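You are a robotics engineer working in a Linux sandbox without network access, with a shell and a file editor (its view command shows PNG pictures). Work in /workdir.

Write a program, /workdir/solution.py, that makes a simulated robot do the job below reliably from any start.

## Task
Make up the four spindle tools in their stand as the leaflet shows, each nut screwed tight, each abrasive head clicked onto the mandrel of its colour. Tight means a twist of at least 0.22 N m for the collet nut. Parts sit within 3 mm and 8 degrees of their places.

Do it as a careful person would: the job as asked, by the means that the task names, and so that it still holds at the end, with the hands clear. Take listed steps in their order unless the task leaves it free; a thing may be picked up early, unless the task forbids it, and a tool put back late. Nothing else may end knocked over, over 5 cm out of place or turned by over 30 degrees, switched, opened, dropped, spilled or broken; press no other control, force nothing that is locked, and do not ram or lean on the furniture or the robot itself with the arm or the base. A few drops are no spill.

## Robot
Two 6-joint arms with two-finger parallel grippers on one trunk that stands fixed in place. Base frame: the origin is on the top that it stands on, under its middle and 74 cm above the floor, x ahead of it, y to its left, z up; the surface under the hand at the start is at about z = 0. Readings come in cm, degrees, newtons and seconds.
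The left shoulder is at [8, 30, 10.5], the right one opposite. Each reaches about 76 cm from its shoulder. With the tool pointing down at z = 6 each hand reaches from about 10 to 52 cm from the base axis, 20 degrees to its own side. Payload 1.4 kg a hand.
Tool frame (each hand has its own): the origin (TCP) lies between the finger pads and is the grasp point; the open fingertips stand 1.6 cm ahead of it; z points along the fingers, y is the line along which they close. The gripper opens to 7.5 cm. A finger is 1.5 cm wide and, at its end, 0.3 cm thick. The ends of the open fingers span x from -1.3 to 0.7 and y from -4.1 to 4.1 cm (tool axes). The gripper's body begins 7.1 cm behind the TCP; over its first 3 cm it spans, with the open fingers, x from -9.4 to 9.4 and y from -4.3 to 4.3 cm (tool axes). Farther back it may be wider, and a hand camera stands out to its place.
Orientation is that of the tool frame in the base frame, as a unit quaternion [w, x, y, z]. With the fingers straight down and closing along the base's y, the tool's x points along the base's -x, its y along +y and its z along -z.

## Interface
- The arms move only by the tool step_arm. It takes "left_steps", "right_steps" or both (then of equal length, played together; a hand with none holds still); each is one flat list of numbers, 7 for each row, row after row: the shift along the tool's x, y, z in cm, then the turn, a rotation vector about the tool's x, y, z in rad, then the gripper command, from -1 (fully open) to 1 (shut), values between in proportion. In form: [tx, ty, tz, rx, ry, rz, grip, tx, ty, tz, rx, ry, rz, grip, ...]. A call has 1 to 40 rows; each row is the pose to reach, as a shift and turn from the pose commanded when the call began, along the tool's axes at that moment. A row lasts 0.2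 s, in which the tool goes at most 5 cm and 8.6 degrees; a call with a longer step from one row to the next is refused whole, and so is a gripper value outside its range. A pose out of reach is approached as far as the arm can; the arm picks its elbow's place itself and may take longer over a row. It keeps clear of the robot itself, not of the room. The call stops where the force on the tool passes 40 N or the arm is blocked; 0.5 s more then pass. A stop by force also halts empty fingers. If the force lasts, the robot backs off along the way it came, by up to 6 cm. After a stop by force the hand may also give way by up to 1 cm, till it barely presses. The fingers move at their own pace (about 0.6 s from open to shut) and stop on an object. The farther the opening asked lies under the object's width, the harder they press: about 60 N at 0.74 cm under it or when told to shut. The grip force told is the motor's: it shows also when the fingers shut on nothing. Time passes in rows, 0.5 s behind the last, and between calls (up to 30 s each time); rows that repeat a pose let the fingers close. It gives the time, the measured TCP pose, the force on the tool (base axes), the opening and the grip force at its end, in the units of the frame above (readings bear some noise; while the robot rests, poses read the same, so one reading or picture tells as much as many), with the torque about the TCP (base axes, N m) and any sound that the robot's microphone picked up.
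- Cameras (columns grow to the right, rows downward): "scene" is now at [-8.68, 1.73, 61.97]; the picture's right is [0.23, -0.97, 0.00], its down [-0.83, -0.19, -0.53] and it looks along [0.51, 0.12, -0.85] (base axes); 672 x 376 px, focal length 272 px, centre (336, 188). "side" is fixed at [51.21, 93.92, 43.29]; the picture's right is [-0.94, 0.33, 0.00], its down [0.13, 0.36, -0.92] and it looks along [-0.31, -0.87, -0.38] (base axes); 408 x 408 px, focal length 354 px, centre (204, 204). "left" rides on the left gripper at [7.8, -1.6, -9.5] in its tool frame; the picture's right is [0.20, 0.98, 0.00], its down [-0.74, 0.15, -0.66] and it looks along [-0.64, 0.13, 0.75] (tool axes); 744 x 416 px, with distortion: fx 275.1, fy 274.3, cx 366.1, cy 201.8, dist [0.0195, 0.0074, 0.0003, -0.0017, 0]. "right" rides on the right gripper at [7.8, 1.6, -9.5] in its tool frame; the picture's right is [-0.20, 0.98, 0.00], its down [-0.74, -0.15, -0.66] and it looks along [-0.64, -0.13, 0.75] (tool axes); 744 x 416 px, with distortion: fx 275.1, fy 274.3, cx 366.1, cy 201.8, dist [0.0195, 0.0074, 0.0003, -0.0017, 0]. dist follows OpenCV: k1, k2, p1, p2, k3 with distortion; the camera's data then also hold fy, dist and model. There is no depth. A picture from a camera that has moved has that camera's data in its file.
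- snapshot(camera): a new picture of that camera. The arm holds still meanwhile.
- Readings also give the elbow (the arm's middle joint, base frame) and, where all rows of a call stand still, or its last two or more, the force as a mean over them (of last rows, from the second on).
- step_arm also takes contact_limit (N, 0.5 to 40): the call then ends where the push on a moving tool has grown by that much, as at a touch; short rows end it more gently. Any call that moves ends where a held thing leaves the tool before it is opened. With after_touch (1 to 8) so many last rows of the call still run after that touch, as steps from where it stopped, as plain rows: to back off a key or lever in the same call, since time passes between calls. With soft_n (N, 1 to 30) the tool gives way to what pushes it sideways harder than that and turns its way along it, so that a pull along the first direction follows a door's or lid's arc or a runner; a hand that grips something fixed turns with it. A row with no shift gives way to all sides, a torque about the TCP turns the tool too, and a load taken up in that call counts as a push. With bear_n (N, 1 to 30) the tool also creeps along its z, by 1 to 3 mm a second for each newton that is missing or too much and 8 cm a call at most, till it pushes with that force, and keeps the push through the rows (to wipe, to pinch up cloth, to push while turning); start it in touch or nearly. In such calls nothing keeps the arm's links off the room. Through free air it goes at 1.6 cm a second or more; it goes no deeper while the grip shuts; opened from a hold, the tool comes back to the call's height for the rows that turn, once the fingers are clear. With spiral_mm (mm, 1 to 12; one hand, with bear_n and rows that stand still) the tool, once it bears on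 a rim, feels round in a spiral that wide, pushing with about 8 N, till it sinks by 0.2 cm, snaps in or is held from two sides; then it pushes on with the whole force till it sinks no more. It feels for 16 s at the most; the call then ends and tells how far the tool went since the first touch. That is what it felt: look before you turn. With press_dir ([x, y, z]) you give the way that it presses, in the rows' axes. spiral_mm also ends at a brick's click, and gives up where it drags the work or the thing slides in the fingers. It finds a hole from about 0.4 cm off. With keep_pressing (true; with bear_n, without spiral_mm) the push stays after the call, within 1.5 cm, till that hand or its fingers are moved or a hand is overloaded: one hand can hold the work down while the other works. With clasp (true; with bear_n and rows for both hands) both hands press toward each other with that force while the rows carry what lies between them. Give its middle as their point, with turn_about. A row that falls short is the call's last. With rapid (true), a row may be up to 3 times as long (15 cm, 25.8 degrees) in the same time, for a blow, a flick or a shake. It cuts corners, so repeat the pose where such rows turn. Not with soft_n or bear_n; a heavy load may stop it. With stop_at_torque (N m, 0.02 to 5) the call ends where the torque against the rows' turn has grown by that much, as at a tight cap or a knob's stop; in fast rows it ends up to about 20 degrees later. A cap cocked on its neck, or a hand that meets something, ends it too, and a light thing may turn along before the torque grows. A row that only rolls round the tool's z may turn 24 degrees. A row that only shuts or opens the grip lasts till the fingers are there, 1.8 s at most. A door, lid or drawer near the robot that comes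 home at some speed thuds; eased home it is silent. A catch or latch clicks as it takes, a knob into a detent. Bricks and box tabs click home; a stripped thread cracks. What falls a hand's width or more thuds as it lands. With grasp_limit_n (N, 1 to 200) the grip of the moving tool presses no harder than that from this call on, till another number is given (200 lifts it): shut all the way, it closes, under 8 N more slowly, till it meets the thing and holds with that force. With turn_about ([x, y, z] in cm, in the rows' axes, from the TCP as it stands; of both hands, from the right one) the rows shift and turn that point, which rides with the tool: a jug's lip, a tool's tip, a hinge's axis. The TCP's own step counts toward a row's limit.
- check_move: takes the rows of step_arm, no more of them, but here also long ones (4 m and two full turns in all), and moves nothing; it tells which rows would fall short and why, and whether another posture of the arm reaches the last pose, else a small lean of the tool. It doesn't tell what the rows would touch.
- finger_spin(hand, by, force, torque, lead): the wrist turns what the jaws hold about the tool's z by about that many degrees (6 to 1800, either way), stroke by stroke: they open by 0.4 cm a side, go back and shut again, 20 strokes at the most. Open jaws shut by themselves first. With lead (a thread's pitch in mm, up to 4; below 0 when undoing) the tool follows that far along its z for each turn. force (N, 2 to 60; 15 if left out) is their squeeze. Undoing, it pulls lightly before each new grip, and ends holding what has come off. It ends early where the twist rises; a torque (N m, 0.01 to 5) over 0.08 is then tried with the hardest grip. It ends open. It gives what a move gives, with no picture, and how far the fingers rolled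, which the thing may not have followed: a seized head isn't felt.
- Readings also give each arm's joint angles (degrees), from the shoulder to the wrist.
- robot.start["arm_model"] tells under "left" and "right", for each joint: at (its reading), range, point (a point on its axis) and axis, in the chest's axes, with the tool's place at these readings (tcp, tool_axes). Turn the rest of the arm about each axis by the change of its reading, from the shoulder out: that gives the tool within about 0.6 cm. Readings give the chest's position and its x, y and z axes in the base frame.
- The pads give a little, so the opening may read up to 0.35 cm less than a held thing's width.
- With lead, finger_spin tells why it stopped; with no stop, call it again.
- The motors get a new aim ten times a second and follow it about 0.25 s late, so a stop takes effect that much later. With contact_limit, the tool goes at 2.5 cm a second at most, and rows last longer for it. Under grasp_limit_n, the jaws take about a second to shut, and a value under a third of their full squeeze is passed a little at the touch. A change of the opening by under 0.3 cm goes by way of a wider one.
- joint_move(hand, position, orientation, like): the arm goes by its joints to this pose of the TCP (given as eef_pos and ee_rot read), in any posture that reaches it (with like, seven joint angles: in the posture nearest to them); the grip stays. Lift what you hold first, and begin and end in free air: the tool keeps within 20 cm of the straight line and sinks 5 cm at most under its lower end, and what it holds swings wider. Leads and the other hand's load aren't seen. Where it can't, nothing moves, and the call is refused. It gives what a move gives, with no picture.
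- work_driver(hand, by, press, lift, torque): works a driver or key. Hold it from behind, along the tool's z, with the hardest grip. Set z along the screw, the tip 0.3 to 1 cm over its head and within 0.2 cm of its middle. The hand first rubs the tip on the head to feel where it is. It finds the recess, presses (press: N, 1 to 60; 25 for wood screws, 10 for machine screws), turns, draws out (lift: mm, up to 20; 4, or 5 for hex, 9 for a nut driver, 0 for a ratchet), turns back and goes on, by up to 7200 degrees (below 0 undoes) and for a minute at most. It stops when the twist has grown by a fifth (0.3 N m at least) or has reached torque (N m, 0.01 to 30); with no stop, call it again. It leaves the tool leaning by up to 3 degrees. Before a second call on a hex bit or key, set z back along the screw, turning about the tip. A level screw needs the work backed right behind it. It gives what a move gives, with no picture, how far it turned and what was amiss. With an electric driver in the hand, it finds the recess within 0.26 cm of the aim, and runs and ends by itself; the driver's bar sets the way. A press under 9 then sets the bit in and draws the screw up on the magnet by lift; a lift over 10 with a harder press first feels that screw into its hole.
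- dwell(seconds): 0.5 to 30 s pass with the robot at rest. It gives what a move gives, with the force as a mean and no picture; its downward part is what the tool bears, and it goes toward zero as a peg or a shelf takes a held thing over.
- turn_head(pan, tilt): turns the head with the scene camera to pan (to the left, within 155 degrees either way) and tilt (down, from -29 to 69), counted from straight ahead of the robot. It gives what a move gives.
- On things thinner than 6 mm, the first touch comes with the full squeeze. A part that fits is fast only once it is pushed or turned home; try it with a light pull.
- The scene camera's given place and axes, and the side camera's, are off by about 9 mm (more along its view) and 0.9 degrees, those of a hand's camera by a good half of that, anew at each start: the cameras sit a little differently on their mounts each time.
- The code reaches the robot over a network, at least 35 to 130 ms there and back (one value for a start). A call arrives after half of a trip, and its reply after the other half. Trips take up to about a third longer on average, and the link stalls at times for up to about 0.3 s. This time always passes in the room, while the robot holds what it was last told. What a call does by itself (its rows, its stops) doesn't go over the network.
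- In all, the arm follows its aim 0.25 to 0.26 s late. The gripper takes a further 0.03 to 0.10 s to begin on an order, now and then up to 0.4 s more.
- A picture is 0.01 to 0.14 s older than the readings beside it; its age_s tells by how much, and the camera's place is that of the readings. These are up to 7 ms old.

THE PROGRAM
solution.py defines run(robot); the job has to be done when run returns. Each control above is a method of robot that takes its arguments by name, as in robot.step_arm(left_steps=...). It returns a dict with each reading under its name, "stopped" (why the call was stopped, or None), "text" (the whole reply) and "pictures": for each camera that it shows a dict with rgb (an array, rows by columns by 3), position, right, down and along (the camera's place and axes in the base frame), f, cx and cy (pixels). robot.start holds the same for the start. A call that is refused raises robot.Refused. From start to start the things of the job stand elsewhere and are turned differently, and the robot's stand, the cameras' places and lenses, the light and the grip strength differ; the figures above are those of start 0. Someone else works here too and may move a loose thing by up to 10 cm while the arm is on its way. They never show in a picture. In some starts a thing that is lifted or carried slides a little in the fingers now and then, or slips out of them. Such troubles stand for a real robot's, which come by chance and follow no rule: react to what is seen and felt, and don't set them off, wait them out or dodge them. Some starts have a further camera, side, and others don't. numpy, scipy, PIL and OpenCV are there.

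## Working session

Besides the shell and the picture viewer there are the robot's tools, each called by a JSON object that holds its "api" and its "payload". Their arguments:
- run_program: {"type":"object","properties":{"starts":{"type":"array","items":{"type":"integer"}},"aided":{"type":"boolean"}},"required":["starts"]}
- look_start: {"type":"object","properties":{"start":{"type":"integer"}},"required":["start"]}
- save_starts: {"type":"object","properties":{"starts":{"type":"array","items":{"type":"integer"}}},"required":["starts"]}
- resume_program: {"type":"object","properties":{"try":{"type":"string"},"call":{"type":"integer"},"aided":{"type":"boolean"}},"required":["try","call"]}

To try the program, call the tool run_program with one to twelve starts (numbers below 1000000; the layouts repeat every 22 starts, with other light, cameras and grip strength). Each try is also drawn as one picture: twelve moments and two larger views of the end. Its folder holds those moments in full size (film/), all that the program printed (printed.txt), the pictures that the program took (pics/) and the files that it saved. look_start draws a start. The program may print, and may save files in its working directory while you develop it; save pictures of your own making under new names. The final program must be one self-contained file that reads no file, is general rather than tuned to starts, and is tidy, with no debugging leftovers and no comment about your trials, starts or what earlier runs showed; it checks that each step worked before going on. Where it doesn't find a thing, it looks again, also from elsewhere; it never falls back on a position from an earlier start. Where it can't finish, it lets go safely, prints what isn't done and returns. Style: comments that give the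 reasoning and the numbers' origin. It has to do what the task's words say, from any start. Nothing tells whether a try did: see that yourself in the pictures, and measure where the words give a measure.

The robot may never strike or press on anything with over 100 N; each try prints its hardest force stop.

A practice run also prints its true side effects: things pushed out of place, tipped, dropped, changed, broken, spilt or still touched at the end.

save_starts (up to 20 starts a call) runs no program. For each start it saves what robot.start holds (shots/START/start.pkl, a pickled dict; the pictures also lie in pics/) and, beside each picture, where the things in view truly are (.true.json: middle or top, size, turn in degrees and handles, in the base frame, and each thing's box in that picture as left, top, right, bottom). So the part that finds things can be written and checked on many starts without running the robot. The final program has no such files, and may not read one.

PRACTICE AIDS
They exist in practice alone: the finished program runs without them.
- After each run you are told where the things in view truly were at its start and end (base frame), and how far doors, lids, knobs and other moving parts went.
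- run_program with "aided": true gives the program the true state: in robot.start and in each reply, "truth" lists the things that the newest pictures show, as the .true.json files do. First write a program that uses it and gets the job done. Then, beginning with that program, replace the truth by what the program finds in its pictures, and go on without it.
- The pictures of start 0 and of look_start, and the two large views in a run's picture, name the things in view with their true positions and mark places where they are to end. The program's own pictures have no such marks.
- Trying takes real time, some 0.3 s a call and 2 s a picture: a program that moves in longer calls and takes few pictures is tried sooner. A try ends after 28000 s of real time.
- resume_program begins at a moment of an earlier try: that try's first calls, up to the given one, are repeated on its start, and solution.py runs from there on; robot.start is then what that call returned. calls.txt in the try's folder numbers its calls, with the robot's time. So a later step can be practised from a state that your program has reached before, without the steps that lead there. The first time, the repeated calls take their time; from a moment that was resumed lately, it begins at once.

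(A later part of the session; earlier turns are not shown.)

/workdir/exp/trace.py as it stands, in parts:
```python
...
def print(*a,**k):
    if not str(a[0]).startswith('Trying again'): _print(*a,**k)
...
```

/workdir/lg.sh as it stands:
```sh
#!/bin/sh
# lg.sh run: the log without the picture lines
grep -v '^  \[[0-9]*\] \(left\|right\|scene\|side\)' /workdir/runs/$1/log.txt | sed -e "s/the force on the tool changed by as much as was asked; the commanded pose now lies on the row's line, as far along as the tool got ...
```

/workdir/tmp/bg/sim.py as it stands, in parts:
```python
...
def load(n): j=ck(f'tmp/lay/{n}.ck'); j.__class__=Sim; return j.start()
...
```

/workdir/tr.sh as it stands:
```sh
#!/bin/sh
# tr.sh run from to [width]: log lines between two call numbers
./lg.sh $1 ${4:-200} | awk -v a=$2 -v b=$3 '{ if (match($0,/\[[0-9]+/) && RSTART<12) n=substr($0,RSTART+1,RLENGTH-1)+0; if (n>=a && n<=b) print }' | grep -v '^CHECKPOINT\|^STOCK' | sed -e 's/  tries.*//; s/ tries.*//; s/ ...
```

```bash
cd /workdir; cat dev.py exp/trace.py exp/drops.py; cat dropsim.py; cat sim.py; cat rep.py
```

```text
# ---- development harness (not part of the final program)
import pickle,time,traceback,os,sys
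np.set_printoptions(precision=2,suppress=True,linewidth=170)
def pstr(T): return f"({T[0,3]:.2f},{T[1,3]:.2f},{T[2,3]:.2f}) t{tilt_of(T)/DEG:.1f} y{heading_of(T)/DEG:.1f}"
_LOG=open('log.txt','w')
def log(*a): print(*a,file=_LOG,flush=True)
def extra(r): return [l for l in r['text'].split('\n') if not l.startswith(('left_','right_','chest','head pan','t:')) and 'joints allow' not in l]
CAP=2700
class Overtime(BaseException): pass
class Spy:
    Refused=None
    def __init__(s,robot): s.r=robot; s.start=robot.start; s.Refused=robot.Refused; s.n=0; s.t=0; s.t0=time.time(); s.calls=[]
    def __getattr__(s,name):
        def f(**k):
            if s.t>CAP or time.time()-s.t0>3*CAP: raise Overtime()
            r=getattr(s.r,name)(**k); s.n+=1; s.t=r.get('t',s.t)
            s.calls.append((name,{a:b for a,b in k.items()},{a:b for a,b in r.items() if a!='pictures'}))
            if name not in('snapshot','turn_head') and (r['stopped'] or extra(r)): log(f'  [{s.n}] {name}',{a:b for a,b in k.items() if 'steps' not in a},r['stopped'],extra(r))
            return r
        return f
def draw(w,v,s=1.,gamma=.75):
    scene=w.frozen().stage(v); I=cv2.resize((255*(v.rgb[...,::-1]/255.)**gamma).astype(np.uint8),None,fx=s,fy=s,interpolation=cv2.INTER_CUBIC)
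    o=v.outline(scene,[k for k,(b,_) in enumerate(scene) if b.kind!='robot'],5/s)
    if o is not None:
        for k in np.unique(o.index):
            for u in v.project(carry(scene[k][1],o.local[o.index==k])): cv2.circle(I,tuple(int(a) for a in ((u+.5)*s-.5)*16),10,(0,255,0),-1,cv2.LINE_AA,4)
    return I
_fit=World.fit; _pic=Driver.picture; _parts=Search.parts; JOB=None
def fit(s,view,*a,**k):
    real=s.cameras[view.camera] in s.slots; T0=view.pose.copy(); r=_fit(s,view,*a,**k)
    if real and not getattr(view,'logged',0):
        view.logged=1; d=as_step(inverse(T0)@view.pose)
        log(f"  [{getattr(view,'n',0)}] {view.camera} {'' if view.fitted else 'UNFIT'} {norm(d[:3]):.2f}/{norm(d[3:])/DEG:.2f}",' '.join(f"{b.kind[:3]}{'H' if b.holder else ''}{n}:{x:.2f}" for b,(n,x) in r.items() if n>25))
        cv2.imwrite(f"o{getattr(view,'n',0):04d}_{view.camera}.jpg",draw(s,view,1.5),[1,85])
    return r
def pic(s,camera): v=_pic(s,camera); v.n=s.robot.n; return v
def parts(s,kind,*a,**k):
    t=time.process_time(); F=_parts(s,kind,*a,**k)
    log('  search',kind,f'{time.process_time()-t:.0f}s',' | '.join(f"({f.body.pose[0,3]:.0f},{f.body.pose[1,3]:.0f},{f.body.pose[2,3]:.1f}) t{tilt_of(f.body.pose)/DEG:.0f} g{f.gain:.0f} m{f.merit:.1f} s{f.share:.2f}" for f in F[:7])); return F
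World.fit=fit; Driver.picture=pic; Search.parts=parts
class _P(pickle.Pickler):
    def persistent_id(s,o):
        if isinstance(o,Spy): return 'robot'
        if isinstance(o,Shape): return next((k for k,x in SHAPES.items() if x is o),None)
        if isinstance(o,type) and globals().get(o.__name__) is o: return 'class '+o.__name__
def checkpoint(job,name,views=False):
    V=job.views; job.views=V if views else []
    _P(open(f'{name}_{job.robot.n}.ck','wb')).dump(job); job.views=V; log(f'CHECKPOINT {name} call {job.robot.n} t={job.robot.t:.0f} cpu={time.process_time():.0f}')
def restore(f,robot):
    class U(pickle.Unpickler):
        def persistent_load(s,k): return robot if k=='robot' else globals()[k[6:]] if k.startswith('class ') else SHAPES[k]
    return U(open(f,'rb')).load()
def run(robot):
    spy=Spy(robot)
    try: main(spy)
    except Exception: print(traceback.format_exc()[-900:]); log(traceback.format_exc())
    pickle.dump(spy.calls,open('calls.pkl','wb')); print(f'calls {spy.n} t={spy.t:.0f} cpu={time.process_time():.0f}')
# ---- tracing of the job (practice only)
import resource
TROUBLES=[]
def _wrap(cls,name,after=None,before=None):
    f=getattr(cls,name)
    def g(s,*a,**k):
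        if before: before(s,*a,**k)
        t=time.process_time(); r=f(s,*a,**k)
        if after: after(s,r,time.process_time()-t,*a,**k)
        return r
    setattr(cls,name,g)
def L(s,*a): log(f'[{s.robot.n} t{s.robot.t:.0f}]',*a)
def FT(s,arm): r=s.reply; n=arm.name; return f"w{arm.width} F{r[n+'_contact_force']} T{r[n+'_torque']}"
def _init(s,*a):
    Exception.__init__(s,*a); f=sys._getframe(1); j=f.f_locals.get('self'); n=getattr(getattr(j,'robot',None),'n',0)
    TROUBLES.append(f'{n}:{a[0][:60]}'); log(f'TROUBLE [{n}]',*a)
Trouble.__init__=_init
Trouble.__reduce__=lambda s:(str,(s.args[0],))
def stock(s): log('STOCK',' | '.join(f'{b.kind} {pstr(b.pose)}' for b in s.world.bodies),'MISSING',s.missing())
_wrap(Job,'survey',lambda s,r,t:(stock(s),L(s,f'survey cpu {t:.0f}')))
_wrap(Job,'find_fixtures',before=lambda s:checkpoint(s,'survey',True))
_wrap(Job,'restock',before=lambda s:s.missing() and L(s,'RESTOCK',s.missing(),[pstr(b.pose) for b in s.lost]))
_wrap(Job,'take_stock',lambda s,r,t,*a:L(s,'stock taken; missing',s.missing()))
_wrap(Job,'lose',before=lambda s,b:(L(s,'LOSE',b.kind,pstr(s.world.pose_of(b))),TROUBLES.append(f'{s.robot.n}:lose {b.kind}')))
_wrap(Job,'plan_leg',lambda s,r,t,b,*a,**k:L(s,f"leg {b.kind} {pstr(b.pose)} {r.arm.name} lean{np.arctan2(*(-inverse(r.grasp)[[X,Z],Z]))/DEG:.0f} cost {r.cost:.1f}",'' if r.last else 'RELAY' if r.square else f'ASKEW {np.arcsin(abs(r.grasp[Z,Y]))/DEG:.0f} w{r.width:.1f}',f'cpu{t:.1f}'))
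_wrap(Job,'examine',lambda s,r,t,arm,b,sig,poses=():(L(s,f"see {b.kind}{' H' if b.holder else ''} {pstr(b.pose)} share {r if r is None else round(r,2)}",'-> '+pstr(s.world.pose_of(b)) if b.holder else '','tries',np.array(TRIES[:10])),TRIES.clear()))
TRIES=[]
_wrap(Job,'set_down',before=lambda s,arm,p:L(s,'SET DOWN',pstr(p)))
_wrap(Job,'try_poses',lambda s,r,t,*a:TRIES.append(r[0]))
_wrap(Job,'take',lambda s,r,t,leg:L(s,'took',pstr(leg.body.pose),FT(s,leg.arm)))
_wrap(Job,'press',lambda s,r,t,arm,*a:L(s,'pressed',a,pstr(s.world.pose_of(arm.load)),FT(s,arm)),lambda s,arm,*a:L(s,'press from',pstr(s.world.pose_of(arm.load)),FT(s,arm)))
_wrap(Job,'insert',lambda s,r,t,arm,st,leg:L(s,'INSERT',leg.body.kind,r,pstr(s.world.pose_of(leg.body)),'seat',pstr(st.seat(len(st.parts))),FT(s,arm)))
_wrap(Job,'seated',lambda s,r,t,arm,st,b:L(s,'SEATED',b.kind,r,place(b.pose)-place(st.seat(len(st.parts))),f'tilt {tilt_of(b.pose)/DEG:.1f}'))
_wrap(Job,'plan_strokes',lambda s,r,t,n:L(s,'strokes',r[0].name,len(r[1]),f'lean{180-tilt_of(r[1][0])/DEG:.0f} cpu{t:.1f}'))
_wrap(Job,'screw',lambda s,r,t,st:L(s,'TIGHT',place(st.parts[NUT].pose)-place(st.parts[CHUCK].pose)),lambda s,st:checkpoint(s,'screw'))
_wrap(Job,'next_leg',before=lambda s,st:checkpoint(s,'leg'))
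def _rows(s,r,t,arm,q,**o):
    if 'stop_at_torque' in o or (len(q)==3 and not o and not arm.load and arm.width<4.4 and s.opening[arm]==0): L(s,'  twist',bool(r),pstr(arm.tool()),FT(s,arm))
_wrap(Job,'rows',_rows)
_print=print
def print(*a,**k):
    if not str(a[0]).startswith('Trying again'): _print(*a,**k)
def run(robot):
    spy=Spy(robot); job=None
    try:
        if RESUME:
            f=glob.glob(f'/workdir/runs/{RESUME[0]}/*_{RESUME[1]}.ck')[0]; job=restore(f,spy); spy.n=RESUME[1]; job.finish()
        elif SURVEY: job=Job(spy); job.survey(); checkpoint(job,'surveyed'); print('missing',job.missing(),[b.kind for b in job.world.bodies if b.kind not in NEEDED])
        else: job=Job(spy); job.work()
    except Overtime: print('OVERTIME')
    except Exception: print(traceback.format_exc()[-700:]); log(traceback.format_exc())
    pickle.dump(spy.calls,open('calls.pkl','wb'))
    if job and getattr(job,'stations',0): stock(job); print('parts',[len(s.parts) for s in job.stations],'tight',sum(s.tight for s in job.stations))
    print(f'calls {spy.n} cpu={time.process_time():.0f} rss={resource.getrusage(0).ru_maxrss//1000}',len(TROUBLES),'troubles',TROUBLES[:5])
import glob
RESUME=SURVEY=None
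# ---- practice only: lets parts fall on purpose, to exercise the recovery
_rng=np.random.default_rng(int(time.time()*1000)%2**31+os.getpid()); DROPPED={}
QUOTA={'chuck':.15,'collet':.3,'nut':.25,'router bit':.7,'red mandrel':.35,'blue mandrel':.35,'yellow mandrel':.35,'flap wheel':.5,'felt bob':.7,'disc pad':.6}
_follow=Job.follow
def follow(s,arm,corners):
    b=arm.load
    if b and sys._getframe(2).f_code.co_name=='bring' and not DROPPED.get(b.kind) and _rng.random()<QUOTA[b.kind]:
        DROPPED[b.kind]=1; Q=np.vstack([np.linspace(a,c,20) for a,c in zip([arm.joints,*corners],corners)])
        far=np.r_[0,norm(np.diff(place(arm.tool(Q)),axis=0)).cumsum()]; k=np.searchsorted(far,min(_rng.uniform(2,30),far[-1]*.8))
        _follow(s,arm,[c for c in corners[:k//20]]+[Q[k]]); L(s,'INJECT DROP',b.kind,pstr(s.world.pose_of(b)))
        s.grip(arm,arm.width+1.5); s.grip(arm,0)
    return _follow(s,arm,corners)
Job.follow=follow
def screw(s,station): station.tight=True
Job.screw=screw
CAP=3300
"""Offline: can the planner get a fallen part home? dropsim.py seed count"""
from sim import *
TILTS={'chuck':(73,90,90,0),'collet':(0,180,90,90,77),'nut':(180,180,90),'flap wheel':(180,90,51),'felt bob':(90,90,68,118),'disc pad':(180,57,57),**{k:(90,) for k in SHANKS.values()}}
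def scenario(seed):
    rng=np.random.default_rng(seed); n=rng.integers(22); j=load(n); quiet(j); level=rng.integers(5)
    order=[s for s in rng.permutation(j.stations) if len(s.kinds)>level]; st=order[0]
    def seat(s):
        l=len(s.parts); b=j.loose(s.kinds[l])[0]; b.pose=s.seat(l); s.parts.append(b); j.fast.append(b); s.tight=l>=NUT
        if l==NUT: b.pose=shift(UP*-.43)@b.pose
    for l in range(level):
        for s in j.stations: seat(s)
    b=rng.choice(j.loose(st.kinds[level])); j.world.bodies.remove(b); j.world.bodies.insert(0,b); home=b.middle(); b.pose=shift((0,-500,0))
    for s in order[1:]: seat(s)
    others=[(o.shape,o.pose) for o in j.world.bodies if o is not b]+[(FOOTINGS,np.eye(4))]+[(LIMBS[0],shift(x)) for x in BASES.values()]
    while True:
        d=st.mouth(0)-home; p=home+unit(d)*min(rng.uniform(0,20),norm(d))+rng.normal(size=3)*6
        pose=resting(b.shape,p[0],p[1],0,rng.choice(TILTS[b.kind])*DEG,rng.uniform(0,7),rng.uniform(0,7))
        pts=carry(pose,probes_of(b.shape)[0][::5].reshape(-1,3))
        if gaps(pts,0,others,-9).min()>0.02 and -3<p[0]<place(j.all('leaflet')[0].pose)[0]+2: break
    b.pose=pose; j.tumbled.add(b.kind); return n,j,level,st,b
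def attempt(seed):
    n,j,level,st,b=scenario(seed); t=time.process_time(); txt=f'{seed} L{n} {b.kind} {pstr(b.pose)} stand{place(j.stand.pose)[:2].round()}'
    for _ in range(8):
        try:
            j.recover()
            if len(st.parts)>level or not j.advance(level): break
        except Stuck as e: j.notes.append(str(e)); break
        except Trouble as e: j.notes.append(str(e))
    print('OK  ' if len(st.parts)>level else 'FAIL',txt,f'cpu{time.process_time()-t:.0f}',' '.join(j.legs),j.notes[:3],flush=True); return j,b
if __name__=='__main__':
    for seed in range(int(sys.argv[1]),int(sys.argv[2])):
        try: attempt(seed)
        except Exception: print('CRASH',seed,traceback.format_exc()[-400:],flush=True)
"""Offline planning simulator: perfect tracking and perception."""
from rep import *
import time,traceback,lib
class Fail(BaseException): pass
class Sim(Job):
    def start(s):
        s.reply={'stopped':None,'text':'','left_torque':[0,0,1],'right_torque':[0,0,1]}; s.notes=[]; s.t=0; s.legs=[]; s.robot=SimpleNamespace(Refused=KeyboardInterrupt)
        s.stations=[Station(s.stand,y,c) for y,c in zip(STATIONS,LABEL_COLOURS)]; return s
    def rows(s,arm,joints,**o):
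        q=np.array(joints); s.t+=.2*len(q)+.8; arm.joints=q[-1]
        if not arm.load and s.opening[arm]>0: arm.width=s.opening[arm]
        g=self_gap(arm,q,hand_balls(arm,arm.width)).min()
        if g<-.3: s.notes.append(f'SELF {g:.1f}')
        if 'bear_n' in o: s.heard='snap'
        return 'torque' if 'stop_at_torque' in o else None
    def grip(s,arm,opening,**o):
        s.opening[arm]=opening; s.t+=1.3
        if opening==0:
            arm.width=GRIPS['nut'].width if sys._getframe(1).f_code.co_name=='screw' else s.leg.width
        else: arm.width=opening
        return arm.width
    def examine(s,arm,body,*a,**k): s.t+=1; return .9
    def look(s,*a,**k): return {}
    def restock(s,*a,**k): pass
    def start_afresh(s,level): raise Fail
    def mount(s,station,leg):
        b=leg.body; s.legs.append(f"{b.kind[:3]}{leg.arm.name[0].upper()}{np.arctan2(*(-inverse(leg.grasp)[[X,Z],Z]))/DEG:.0f}{'' if leg.square else '~%.0f'%(np.arcsin(abs(leg.grasp[Z,Y]))/DEG)}:{leg.cost:.0f}")
        s.leg=leg; return Job.mount(s,station,leg)
    def set_down(s,arm,pose):
        s.legs[-1]=s.legs[-1].replace(':','>(%.0f,%.0f,%.0f)t%.0f:'%(*place(pose),tilt_of(pose)/DEG)); Job.set_down(s,arm,pose)
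    def plan_strokes(s,nut):
        r=Job.plan_strokes(s,nut); s.legs.append(f'S{len(r[1])}'); return r
def load(n): j=ck(f'tmp/lay/{n}.ck'); j.__class__=Sim; return j.start()
def quiet(j):
    lib.print=lambda *a:j.notes.append(a[0].replace('Trying again: ','')) if not j.notes or j.notes[-1]!=a[0].replace('Trying again: ','') else None
if __name__=='__main__':
    lib.MOST_MOVES=14
    for n in map(int,sys.argv[1:]):
        j=load(n); quiet(j); t=time.process_time()
        try: j.finish()
        except Fail: pass
        print(n,[len(s.parts) for s in j.stations],f'cpu{time.process_time()-t:.0f}',' '.join(l for l in j.legs if '>' in l or (':' in l and (int(l.split(':')[1])>4 or not 0<int(l[4:].split(':')[0])<40))),[l for l in j.legs if l[0]=='S'],j.notes[:6],flush=True)
"""Offline access to a run's pictures: shots(run) -> [(call, camera, picture, reply)]; ck(file) -> job."""
from dbg import *
import lib
def shots(run):
    calls=pickle.load(open(f'runs/{run}/calls.pkl','rb')); out=[]; last=None
    files=sorted([f for f in glob.glob(f'runs/{run}/pics/*.png') if not os.path.basename(f).startswith('000_')],key=lambda f:int(os.path.basename(f).split('_')[0]))
    for n,(name,k,r) in enumerate(calls,1):
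        if 'left_eef_pos' in r: last=r
        if name=='snapshot':
            f=files.pop(0); assert f.endswith(k['camera']+'.png'),(f,k)
            out.append((n,k['camera'],f,last))
    return out
def picture(f):
    p=json.load(open(f[:-4]+'.json')); p['rgb']=cv2.imread(f)[...,::-1].copy(); return p
def view_of(w,s):
    for a in w.arms.values(): a.read(s[3])
    v=w.view(s[1],picture(s[2])); v.n=s[0]; return v
def ck(f):
    class U(pickle.Unpickler):
        def persistent_load(s,k): return None if k=='robot' else getattr(lib,k[6:]) if k.startswith('class ') else SHAPES[k]
    return U(open(f,'rb')).load()
```

```bash
cd /workdir; for s in 24 26 28 35 37 39 42 43; do echo == $s; grep -i 'DROP\|Trying again\|Leaving\|Not done\|not parked' runs/030_start$s/log.txt runs/030_start$s/printed.txt | cut -d: -f2- | cut -c1-110 | uniq -c | head -14; done
```

```text
== 24
      1 [261 t482] INJECT DROP router bit (35.03,-36.97,6.51) t3.8 y6.2
      1 [302 t546] INJECT DROP blue mandrel (39.99,-35.69,9.96) t11.0 y29.7
      1 [323 t574] INJECT DROP yellow mandrel (36.34,-33.07,8.23) t7.5 y-4.0
      1 [500 t971] INJECT DROP flap wheel (41.27,-38.00,17.35) t16.2 y-69.7
      1 [607 t1206] INJECT DROP disc pad (40.59,-16.20,14.23) t7.1 y-121.5
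      1 [718 t1461] INJECT DROP felt bob (17.57,1.54,6.21) t3.0 y-63.8
      1 Leaving this step: no router bit was found within reach.
      1 Not done: the router bit tool still lacks its router bit, nut.
      1 Not done: the flap wheel tool still lacks its flap wheel.
      1 Not done: the felt bob tool still lacks its felt bob.
      1 Not done: the disc pad tool still lacks its disc pad.
== 26
      1 [167 t308] INJECT DROP collet (30.22,61.83,10.09) t8.5 y79.5
      1 [275 t467] INJECT DROP router bit (39.84,3.48,13.38) t12.0 y20.7
      1 [316 t547] INJECT DROP blue mandrel (32.70,-11.22,11.94) t2.2 y7.0
      1 Leaving this step: no blue mandrel was found within reach.
      1 Not done: the felt bob tool still lacks its blue mandrel, nut, felt bob.
== 28
      1 [208 t415] INJECT DROP collet (48.16,24.71,11.07) t8.2 y38.6
      1 [306 t571] INJECT DROP red mandrel (35.51,1.13,15.69) t5.5 y40.3
      1 [446 t908] INJECT DROP nut (33.80,11.65,20.58) t7.4 y-103.0
      1 [749 t1644] INJECT DROP felt bob (54.79,-32.65,5.86) t3.0 y-0.5
      1 Leaving this step: no red mandrel was found within reach.
      1 Not done: the flap wheel tool still lacks its red mandrel, nut, flap wheel.
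== 35
      1 [210 t397] INJECT DROP collet (17.57,56.09,5.03) t3.2 y-53.6
      1 [292 t519] INJECT DROP router bit (41.96,11.56,17.46) t22.7 y34.0
      1 [493 t1002] INJECT DROP flap wheel (48.96,8.93,8.64) t1.1 y-121.7
      1 [537 t1075] INJECT DROP felt bob (26.90,10.22,13.77) t10.1 y1.8
      1 [640 t1311] INJECT DROP disc pad (47.33,16.24,7.35) t7.8 y18.6
      1 Leaving this step: no router bit was found within reach.
      1 Not done: the router bit tool still lacks its router bit, nut.
      1 Not done: the disc pad tool still lacks its disc pad.
== 37
      1 [150 t355] INJECT DROP chuck (26.42,-3.30,14.51) t17.2 y-3.3
      1 [379 t923] INJECT DROP router bit (33.07,-16.36,15.31) t0.7 y21.7
      1 [426 t1001] INJECT DROP red mandrel (25.21,-0.33,14.98) t6.5 y33.7
      1 [451 t1061] INJECT DROP blue mandrel (35.19,-12.74,13.32) t7.0 y19.9
      1 [471 t1090] INJECT DROP yellow mandrel (30.80,-16.91,9.66) t5.0 y4.8
      1 Leaving this step: no red mandrel was found within reach.
      1 Not done: the flap wheel tool still lacks its red mandrel, nut, flap wheel.
      1 Not done: the felt bob tool still lacks its blue mandrel, nut, felt bob.
      1 Not done: the disc pad tool still lacks its yellow mandrel, nut, disc pad.
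== 39
      1 [194 t432] INJECT DROP collet (45.91,-2.42,12.71) t1.3 y69.7
      1 [276 t570] INJECT DROP router bit (44.03,-31.09,14.98) t18.8 y41.4
      1 [316 t646] INJECT DROP blue mandrel (38.20,-41.25,10.78) t2.8 y43.8
      1 Not done: the router bit tool still lacks its router bit, nut.
      1 Not done: the flap wheel tool still lacks its nut, flap wheel.
      1 Not done: the felt bob tool still lacks its blue mandrel, nut, felt bob.
      1 Not done: the disc pad tool still lacks its nut, disc pad.
== 42
      1 [95 t212] INJECT DROP chuck (40.02,12.60,12.01) t12.6 y19.0
      1 [212 t426] INJECT DROP collet (37.35,7.89,15.84) t11.3 y-7.8
      1 [343 t661] INJECT DROP blue mandrel (39.44,-17.63,13.78) t9.8 y30.2
      1 [430 t829] INJECT DROP nut (45.38,1.09,10.86) t0.3 y-8.2
== 43
      1 [268 t540] INJECT DROP router bit (41.38,-13.79,14.19) t7.8 y43.8
      1 [330 t653] INJECT DROP yellow mandrel (40.43,-25.54,15.81) t19.0 y-14.1
      1 [454 t988] INJECT DROP flap wheel (39.20,-11.53,19.38) t15.1 y-37.3
      1 [488 t1070] INJECT DROP felt bob (39.43,-12.87,16.80) t9.7 y-0.2
      1 Leaving this step: no router bit was found within reach.
      1 Not done: the router bit tool still lacks its router bit, nut.
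      1 Not done: the flap wheel tool still lacks its flap wheel.
      1 Not done: the felt bob tool still lacks its felt bob.
      1 Not done: the disc pad tool still lacks its yellow mandrel, nut, disc pad.
```

```bash
cd /workdir; ./tr.sh 030_start37 379 620 190 | cut -c1-190 | head -130
```

```text
[379 t923] INJECT DROP router bit (33.07,-16.36,15.31) t0.7 y21.7
  [380] step_arm {} None ['heard: thud']
TROUBLE [381] the router bit slipped out of the fingers
[381 t925] LOSE router bit (33.21,-16.19,15.39) t0.5 y22.0
[381 t925] RESTOCK {'router bit': 1} ['(33.21,-16.19,15.39) t0.5 y22.0']
  search router bit 1s (33,-16,-0.0) t0 g43 m1.8 s0.70 | (36,-15,0.2) t19 g8 m0.4 s0.45
[389 t938] stock taken; missing {}
[389 t938] leg router bit (33.16,-16.36,0.00) t0.0 y-94.8 left lean32 cost 3.2 
[392 t953] see router bit (32.95,-16.23,-0.00) t0.0 y-94.8 share 0.87
[394 t956] see router bit (33.11,-16.31,-0.00) t0.0 y-94.8 share 0.83
[399 t963] took (3.08,-0.00,5.60) t148.1 y-125.6 w0.87 F[-4.4, 6.9, -0.2] T[-0.07, -0.05, 0.03]
[401 t964] see router bit H (3.09,0.01,5.57) t148.5 y-125.7 share 0.76 -> (32.97,-16.30,3.99) t0.3 y-94.9
[403 t968] see router bit H (3.08,0.01,5.59) t148.1 y-125.6 share 0.85 -> (27.83,13.04,12.99) t0.6 y-70.3
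[407 t972] see router bit H (2.99,0.03,5.80) t146.2 y-125.1 share 0.91 -> (28.32,13.23,12.70) t1.6 y-70.3
[410 t974] see router bit H (3.02,0.03,5.86) t146.2 y-125.1 share 0.96 -> (28.20,13.31,12.69) t0.3 y-70.4
[411 t978] INSERT router bit True (28.36,13.11,7.71) t0.4 y-70.4 seat (28.15,13.25,7.66) t0.0 y0.0 w0.87 F[3.9, -2.0, 1.5] T[0.05, 0.06, -0.06]
[414 t981] see router bit (28.15,13.17,7.59) t0.3 y-70.4 share 0.86
[414 t981] SEATED router bit True [ 0.   -0.07  0.  ] tilt 0.3
[414 t981] leg red mandrel (27.58,-20.29,0.45) t0.3 y0.0 left lean52 cost 3.4 
[416 t985] see red mandrel (27.56,-20.31,0.45) t0.4 y0.0 share 0.85
[418 t989] see red mandrel (27.67,-20.35,0.40) t0.3 y0.0 share 0.97
[423 t996] took (4.55,0.00,4.17) t127.9 y109.6 w0.87 F[0.6, -2.0, 0.2] T[-0.07, 0.02, 0.0]
[425 t997] see red mandrel H (4.43,-0.00,4.12) t127.8 y109.5 share 0.82 -> (27.74,-20.31,4.09) t0.9 y0.2
[426 t1001] INJECT DROP red mandrel (25.21,-0.33,14.98) t6.5 y33.7
TROUBLE [428] the red mandrel slipped out of the fingers
[428 t1004] LOSE red mandrel (25.17,-0.35,15.06) t6.7 y33.7
[428 t1004] RESTOCK {'red mandrel': 1} ['(25.17,-0.35,15.06) t6.7 y33.7']
  search red mandrel 1s (24,3,6.7) t86 g46 m2.6 s0.66 | (31,2,7.4) t92 g48 m2.5 s0.64 | (27,2,4.5) t12 g9 m0.8 s0.42 | (30,2,1.0) t1 g10 m1.1 s0.27 | (26,2,8.1) t164 g15 m2.0 s0.19 | (29,0,6
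[438 t1036] stock taken; missing {}
[438 t1036] leg red mandrel (24.15,3.08,6.71) t86.4 y88.7 left lean-136 cost inf 
[438 t1036] leg blue mandrel (27.63,-33.84,0.41) t0.1 y0.0 right lean16 cost 3.4 
[441 t1048] see blue mandrel (27.71,-33.78,0.41) t0.5 y0.0 share 0.91
[443 t1050] see blue mandrel (27.71,-33.83,0.40) t0.4 y0.0 share 0.95
[448 t1056] took (1.49,0.00,6.21) t164.0 y-159.1 w0.87 F[0.1, -0.5, -0.5] T[0.06, 0.01, 0.02]
[450 t1058] see blue mandrel H (1.44,-0.00,6.17) t163.8 y-159.0 share 0.9 -> (27.71,-33.89,4.63) t0.6 y-0.1
[451 t1061] INJECT DROP blue mandrel (35.19,-12.74,13.32) t7.0 y19.9
  [452] step_arm {} None ['heard: thud']
TROUBLE [453] the blue mandrel slipped out of the fingers
[453 t1064] LOSE blue mandrel (35.24,-12.79,13.31) t7.0 y19.6
[453 t1064] RESTOCK {'blue mandrel': 1} ['(35.24,-12.79,13.31) t7.0 y19.6']
  search blue mandrel 1s (36,-15,0.5) t89 g67 m3.7 s0.86 | (29,-17,0.5) t90 g52 m3.3 s0.79 | (26,-19,0.6) t91 g45 m2.7 s0.62 | (33,-16,0.6) t91 g40 m2.4 s0.00
[461 t1076] stock taken; missing {}
[461 t1076] leg red mandrel (24.13,2.87,6.98) t88.4 y86.1 left lean-136 cost inf 
[461 t1076] leg blue mandrel (35.69,-14.74,0.54) t89.0 y-72.1 left lean-136 cost inf 
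[461 t1076] leg yellow mandrel (27.58,-24.80,0.42) t0.3 y0.0 right lean12 cost 3.0 
[463 t1079] see yellow mandrel (27.58,-24.82,0.43) t0.4 y0.0 share 0.77
[465 t1081] see yellow mandrel (27.60,-24.76,0.43) t0.7 y0.0 share 0.96
[468 t1086] took (1.05,-0.00,6.21) t168.1 y-139.5 w0.84 F[-4.4, 0.2, 0.2] T[-0.03, -0.01, -0.01]
[470 t1087] see yellow mandrel H (0.99,0.00,6.21) t168.0 y-139.5 share 0.82 -> (27.70,-24.79,4.56) t0.7 y-0.1
[471 t1090] INJECT DROP yellow mandrel (30.80,-16.91,9.66) t5.0 y4.8
TROUBLE [473] the yellow mandrel slipped out of the fingers
[473 t1092] LOSE yellow mandrel (30.82,-16.94,9.64) t5.0 y4.7
[473 t1092] RESTOCK {'yellow mandrel': 1} ['(30.82,-16.94,9.64) t5.0 y4.7']
  search yellow mandrel 1s (32,-20,0.4) t90 g84 m3.4 s0.86 | (32,-28,0.7) t94 g79 m3.0 s0.70 | (32,-22,0.2) t42 g14 m0.9 s0.21 | (33,-24,1.0) t92 g10 m0.5 s0.18
[482 t1109] stock taken; missing {}
[482 t1109] leg red mandrel (24.13,2.84,7.07) t89.0 y85.0 left lean-136 cost inf 
[482 t1109] leg blue mandrel (35.63,-14.73,0.43) t90.4 y-68.5 left lean-136 cost inf 
[482 t1109] leg yellow mandrel (32.46,-20.47,0.42) t90.4 y175.7 left lean-136 cost inf 
[482 t1109] leg red mandrel (24.13,2.84,7.07) t89.0 y85.0 left lean137 cost 15.0 ASKEW 0 w1.0
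[482 t1109] leg blue mandrel (35.63,-14.73,0.43) t90.4 y-68.5 left lean-136 cost inf 
[482 t1109] leg yellow mandrel (32.46,-20.47,0.42) t90.4 y175.7 left lean-136 cost inf 
[484 t1135] see red mandrel (24.23,2.50,7.14) t90.7 y83.8 share 0.98
[484 t1135] leg red mandrel (24.23,2.50,7.14) t90.7 y83.8 right lean74 cost 15.5 ASKEW 46 w2.6
[488 t1168] see red mandrel (24.09,2.54,7.17) t89.5 y86.0 share 0.87
[493 t1174] took (4.19,5.31,1.45) t101.1 y134.1 w2.64 F[5.8, 0.9, 1.9] T[0.31, -0.13, 0.57]
[495 t1176] see red mandrel H (4.19,5.31,1.45) t101.1 y134.1 share 0.34 -> (23.59,3.59,11.87) t92.0 y78.8
TROUBLE [495] it is not clear how the red mandrel sits in the fingers
[496 t1188] SET DOWN (27.64,-20.31,0.40) t0.0 y110.0
[497 t1188] see red mandrel H (4.19,5.31,1.45) t101.1 y134.1 share 0.31 -> (28.06,-21.65,5.13) t3.4 y109.7
[501 t1196] leg red mandrel (27.64,-20.31,0.40) t0.0 y109.7 right lean52 cost 3.7 
[503 t1203] LOSE flap wheel (45.11,-25.10,-0.01) t0.2 y-130.3
  search flap wheel 0s (49,-23,0.0) t0 g9 m2.0 s0.00 | (47,-24,0.0) t0 g6 m1.3 s0.00 | (43,-26,0.0) t0 g3 m0.7 s0.00 | (47,-23,2.2) t90 g19 m2.3 s0.00 | (51,-23,3.1) t105 g11 m2.1 s0.00 | (4
[503 t1203] stock taken; missing {'flap wheel': 1}
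[503 t1203] LOSE blue mandrel (35.67,-14.70,0.39) t92.8 y-65.3
  search flap wheel 0s 
  search blue mandrel 0s (28,-17,0.9) t94 g11 m3.0 s0.62 | (30,-16,0.4) t89 g9 m1.8 s0.48 | (35,-14,0.5) t87 g13 m3.2 s0.00 | (38,-14,0.5) t90 g5 m1.0 s0.00
[503 t1203] stock taken; missing {'flap wheel': 1}
[503 t1203] see red mandrel (27.64,-20.31,0.40) t0.0 y109.7 share 0.17
[503 t1203] LOSE red mandrel (27.64,-20.31,0.40) t0.0 y109.7
  search flap wheel 0s 
  search red mandrel 0s (27,-27,3.3) t88 g11 m3.1 s0.75 | (27,-24,3.3) t97 g9 m2.1 s0.71 | (27,-19,3.3) t89 g11 m3.0 s0.00 | (27,-17,3.3) t91 g8 m1.6 s0.00
[503 t1203] stock taken; missing {'flap wheel': 1}
TROUBLE [503] the red mandrel is not where it was
[503 t1203] RESTOCK {'flap wheel': 1} ['(45.11,-25.10,-0.01) t0.2 y-130.3']
  search flap wheel 1s (45,-25,-0.0) t0 g166 m3.1 s0.50 | (45,-25,-0.0) t0 g181 m3.4 s0.46 | (45,-25,-0.0) t0 g133 m2.5 s0.47 | (48,-26,1.5) t75 g172 m3.3 s0.41 | (47,-25,2.6) t95 g147 m2.8 
[510 t1225] stock taken; missing {'flap wheel': 1}
  search flap wheel 1s (45,-25,-0.0) t0 g437 m3.2 s0.58 | (45,-25,-0.0) t0 g436 m3.1 s0.57 | (45,-25,-0.0) t0 g455 m3.3 s0.55 | (45,-25,-0.0) t0 g365 m2.6 s0.57 | (46,-24,0.5) t39 g419 m3.0 
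[523 t1258] stock taken; missing {}
[523 t1258] leg red mandrel (26.57,-27.11,3.52) t89.9 y176.4 right lean84 cost 5.6 
[523 t1258] leg blue mandrel (27.96,-16.95,0.89) t93.9 y119.2 left lean-136 cost inf 
[523 t1258] leg yellow mandrel (32.45,-20.57,0.57) t92.5 y175.2 left lean-136 cost inf 
[523 t1258] leg red mandrel (26.57,-27.11,3.52) t89.9 y176.4 right lean84 cost 5.6 
[525 t1267] see red mandrel (26.58,-27.10,3.52) t89.9 y176.5 share 0.91
[527 t1269] see red mandrel (26.55,-27.09,3.55) t89.8 y176.4 share 0.96
[532 t1275] took (5.74,-0.00,1.93) t96.0 y92.2 w0.87 F[-3.1, -2.6, 0.0] T[-0.06, -0.01, -0.01]
[534 t1277] see red mandrel H (5.73,0.00,1.94) t96.3 y92.1 share 0.97 -> (26.57,-26.99,7.70) t89.5 y176.4
[536 t1284] see red mandrel H (5.72,-0.01,1.92) t95.6 y92.1 share 0.96 -> (28.26,5.97,13.13) t1.1 y100.1
[539 t1286] see red mandrel H (5.66,-0.01,1.90) t94.7 y91.9 share 0.95 -> (28.24,6.08,12.92) t0.8 y99.9
  [540] step_arm {'contact_limit': 9} stopped in row 11 (right hand): TOUCH ["stopped in row 11 (right hand): TOUCH"]
[540 t1290] INSERT red mandrel False (28.77,7.57,11.19) t8.4 y99.6 seat (28.19,6.15,7.66) t0.0 y0.0 w0.87 F[-0.7, 0.3, -3.5] T[0.07, -0.06, -0.11]
[545 t1293] see red mandrel H (5.65,-0.01,1.92) t94.8 y91.8 share 0.99 -> (28.29,6.11,12.93) t0.2 y99.5
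  [546] step_arm {'contact_limit': 9} stopped in row 7 (right hand): TOUCH ["stopped in row 7 (right hand): TOUCH"]
[546 t1296] press from (28.64,6.86,12.24) t4.6 y98.8 w0.87 F[-0.6, 0.9, -4.2] T[0.06, -0.05, -0.06]
  [547] step_arm {'bear_n': 8, 'press_dir': [0.9983122538442054, -0.05238817440194771, 0.025062382315605227], 'spiral_mm': 3} stopped in row 3 (right hand): it sank and bears again, or is he
[547 t1302] pressed (8, 3) (28.58,8.76,7.87) t9.8 y99.8 w0.87 F[0.2, 1.1, 1.0] T[0.03, -0.02, 0.01]
[547 t1302] INSERT red mandrel False (28.58,8.76,7.87) t9.8 y99.8 seat (28.19,6.15,7.66) t0.0 y0.0 w0.87 F[0.2, 1.1, 1.0] T[0.03, -0.02, 0.01]
[552 t1306] see red mandrel H (5.65,-0.02,1.94) t94.8 y91.9 share 1.0 -> (28.22,6.18,12.90) t0.0 y99.6
  [553] step_arm {'contact_limit': 9} stopped in row 8 (right hand): TOUCH ["stopped in row 8 (right hand): TOUCH"]
[553 t1309] press from (28.58,6.93,12.24) t5.3 y99.2 w0.87 F[0.8, 0.4, -3.0] T[0.09, -0.04, -0.04]
  [554] step_arm {'bear_n': 8, 'press_dir': [0.9980537327560852, -0.060494466458149446, 0.015138231719346697], 'spiral_mm': 3} stopped in row 3 (right hand): it sank and bears again, or is h
[554 t1317] pressed (8, 3) (28.35,9.07,7.52) t11.3 y100.5 w0.87 F[-0.8, 1.5, 0.7] T[-0.08, 0.0, -0.06]
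[554 t1317] INSERT red mandrel False (28.35,9.07,7.52) t11.3 y100.5 seat (28.19,6.15,7.66) t0.0 y0.0 w0.87 F[-0.8, 1.5, 0.7] T[-0.08, 0.0, -0.06]
TROUBLE [555] the red mandrel would not go in
[556 t1327] SET DOWN (12.92,-11.10,0.49) t90.0 y150.0
[557 t1327] see red mandrel H (5.61,-0.04,2.08) t95.8 y92.0 share 0.95 -> (13.08,-10.50,4.63) t87.9 y149.4
[561 t1334] leg red mandrel (12.92,-11.10,0.49) t90.0 y150.0 right lean88 cost 5.9 
[561 t1334] leg blue mandrel (27.97,-16.93,0.88) t93.8 y118.9 left lean-136 cost inf 
[561 t1334] leg yellow mandrel (32.44,-20.56,0.56) t92.2 y175.4 left lean-136 cost inf 
[561 t1334] leg red mandrel (12.92,-11.10,0.49) t90.0 y150.0 right lean88 cost 5.9 
[563 t1336] see red mandrel (12.96,-11.19,0.43) t92.0 y150.6 share 0.95
[563 t1336] leg red mandrel (12.96,-11.19,0.43) t92.0 y150.6 left lean-136 cost inf 
TROUBLE [563] there is no sure way to the red mandrel
[563 t1336] leg red mandrel (12.96,-11.19,0.43) t92.0 y150.6 left lean-136 cost inf 
[563 t1336] leg blue mandrel (27.95,-16.91,0.85) t93.5 y118.2 left lean-136 cost inf 
[563 t1336] leg yellow mandrel (32.44,-20.55,0.56) t92.2 y175.4 left lean-136 cost inf 
[563 t1336] leg red mandrel (12.96,-11.19,0.43) t92.0 y150.6 left lean-136 cost inf 
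[563 t1336] leg blue mandrel (27.95,-16.91,0.85) t93.5 y118.2 right lean96 cost 15.1 ASKEW 0 w1.0
[563 t1336] leg yellow mandrel (32.44,-20.55,0.56) t92.2 y175.4 left lean-136 cost inf 
[565 t1352] see blue mandrel (35.43,-13.79,0.17) t90.4 y109.2 share 0.98
[565 t1352] leg blue mandrel (35.43,-13.79,0.17) t90.4 y109.2 left lean-136 cost inf 
```

```bash
cd /workdir; export OMP_NUM_THREADS=1; cat > /tmp/a.py <<'E'
from rep import *
calls=pickle.load(open('runs/030_start37/calls.pkl','rb'))
for n in range(535,556):
    name,k,r=calls[n-1]
    if name=='step_arm': print(n,len(k['right_steps'])//7,{a:b for a,b in k.items() if 'steps' not in a and a!='press_dir'},r['right_joint angles'],r['right_eef_pos'],r['right_contact_force'],np.round(k['right_steps'][-7:-1],2))
E
PYTHONPATH=. python /tmp/a.py; ls runs/030_start37/o05[3-5]*
```

```text
runs/030_start37/o0534_right.jpg
runs/030_start37/o0536_right.jpg
runs/030_start37/o0539_right.jpg
runs/030_start37/o0545_right.jpg
runs/030_start37/o0552_right.jpg
runs/030_start37/o0557_right.jpgTraceback (most recent call last):
  File "/tmp/a.py", line 1, in <module>
    from rep import *
  File "/workdir/rep.py", line 2, in <module>
    from dbg import *
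  File "/workdir/dbg.py", line 2, in <module>
    from lib import *
  File "/workdir/lib.py", line 5, in <module>
    import cv2
ModuleNotFoundError: No module named 'cv2'
```

```bash
cd /workdir; export OMP_NUM_THREADS=1; cp /tmp/a.py a_tmp.py; python a_tmp.py; echo $PYTHONPATH
```

```text
535 27 {} [78.6, -10.0, 0.0, 135.8, -30.5, 140.0, 10.3] [25.75, 5.81, 21.01] [0.3, -0.9, 2.3] [-24.96   2.34 -13.99   0.54  -1.45   0.96]
537 1 {} [79.0, -9.4, 0.0, 136.9, -33.5, 140.7, 10.1] [25.62, 5.91, 20.8] [1.6, 0.2, 2.7] [ 0.34  0.08 -0.06 -0.   -0.02  0.01]
538 1 {} [79.0, -9.4, 0.0, 137.4, -34.3, 140.6, 9.6] [25.61, 5.81, 20.69] [0.0, 0.3, 1.9] [ 0.11 -0.05 -0.01 -0.   -0.   -0.01]
540 11 {'contact_limit': 9} [79.2, -1.9, 0.0, 144.5, -58.8, 141.5, 8.1] [25.78, 6.27, 18.7] [-0.7, 0.3, -3.5] [ 5.45 -0.51  0.11  0.   -0.01 -0.  ]
541 2 {} [79.1, -5.1, 0.0, 142.0, -51.6, 141.2, 8.3] [25.76, 6.31, 20.13] [-1.2, 0.4, -3.3] [-1.92  0.41  0.13  0.   -0.    0.  ]
542 2 {} [79.7, -8.7, 0.0, 138.4, -37.4, 141.4, 9.1] [25.32, 5.94, 20.53] [1.8, 3.3, -2.9] [-0.52 -0.19 -0.43  0.01  0.08 -0.09]
543 1 {} [79.5, -9.0, 0.0, 137.8, -36.1, 141.6, 8.7] [25.46, 5.79, 20.66] [-0.2, -0.6, -3.2] [-0.07 -0.17  0.11  0.01  0.   -0.01]
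544 1 {} [79.4, -8.9, 0.0, 137.7, -36.1, 141.5, 8.7] [25.51, 5.83, 20.7] [-0.9, -4.7, -1.7] [ 0.09  0.01  0.06 -0.   -0.    0.  ]
546 11 {'contact_limit': 9} [79.6, -5.6, 0.0, 141.2, -48.0, 142.5, 8.1] [25.67, 6.04, 19.88] [-0.6, 0.9, -4.2] [ 5.44 -0.5   0.09  0.   -0.    0.  ]
547 3 {'bear_n': 8, 'spiral_mm': 3} [79.9, 7.3, 0.0, 146.3, -70.8, 142.0, 8.7] [25.53, 7.34, 15.36] [0.2, 1.1, 1.0] [ 0.  0.  0. -0. -0.  0.]
548 5 {} [79.9, -2.5, 0.0, 140.4, -53.9, 141.9, 8.7] [25.55, 7.39, 20.25] [1.3, 0.7, -4.0] [-5.15  1.25  0.4   0.   -0.    0.  ]
549 2 {} [79.5, -8.9, 0.0, 138.1, -36.4, 141.8, 9.2] [25.48, 5.72, 20.5] [-0.8, -0.9, -4.3] [-0.7  -1.18 -0.78  0.01  0.09 -0.12]
550 1 {} [79.5, -8.9, 0.0, 137.7, -36.2, 141.8, 9.2] [25.47, 5.85, 20.76] [-0.2, 0.1, -0.5] [-0.09  0.15  0.03 -0.01 -0.   -0.  ]
551 1 {} [79.6, -8.9, 0.0, 137.8, -36.2, 141.5, 8.9] [25.41, 5.88, 20.68] [-0.5, 2.5, 0.7] [ 0.15 -0.01 -0.01 -0.    0.   -0.01]
553 11 {'contact_limit': 9} [79.7, -5.6, 0.0, 142.1, -49.7, 142.2, 7.9] [25.55, 6.01, 19.86] [0.8, 0.4, -3.0] [ 5.4  -0.59  0.14  0.    0.   -0.  ]
554 3 {'bear_n': 8, 'spiral_mm': 3} [80.3, 9.1, 0.0, 147.2, -75.0, 141.7, 8.8] [25.25, 7.46, 14.96] [-0.8, 1.5, 0.7] [ 0.  0.  0. -0.  0. -0.]
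555 5 {} [80.2, -2.1, 0.0, 142.0, -57.2, 141.6, 8.9] [25.28, 7.34, 20.04] [-0.6, 0.5, -4.9] [-5.45  1.45  0.52  0.   -0.    0.  ]
```

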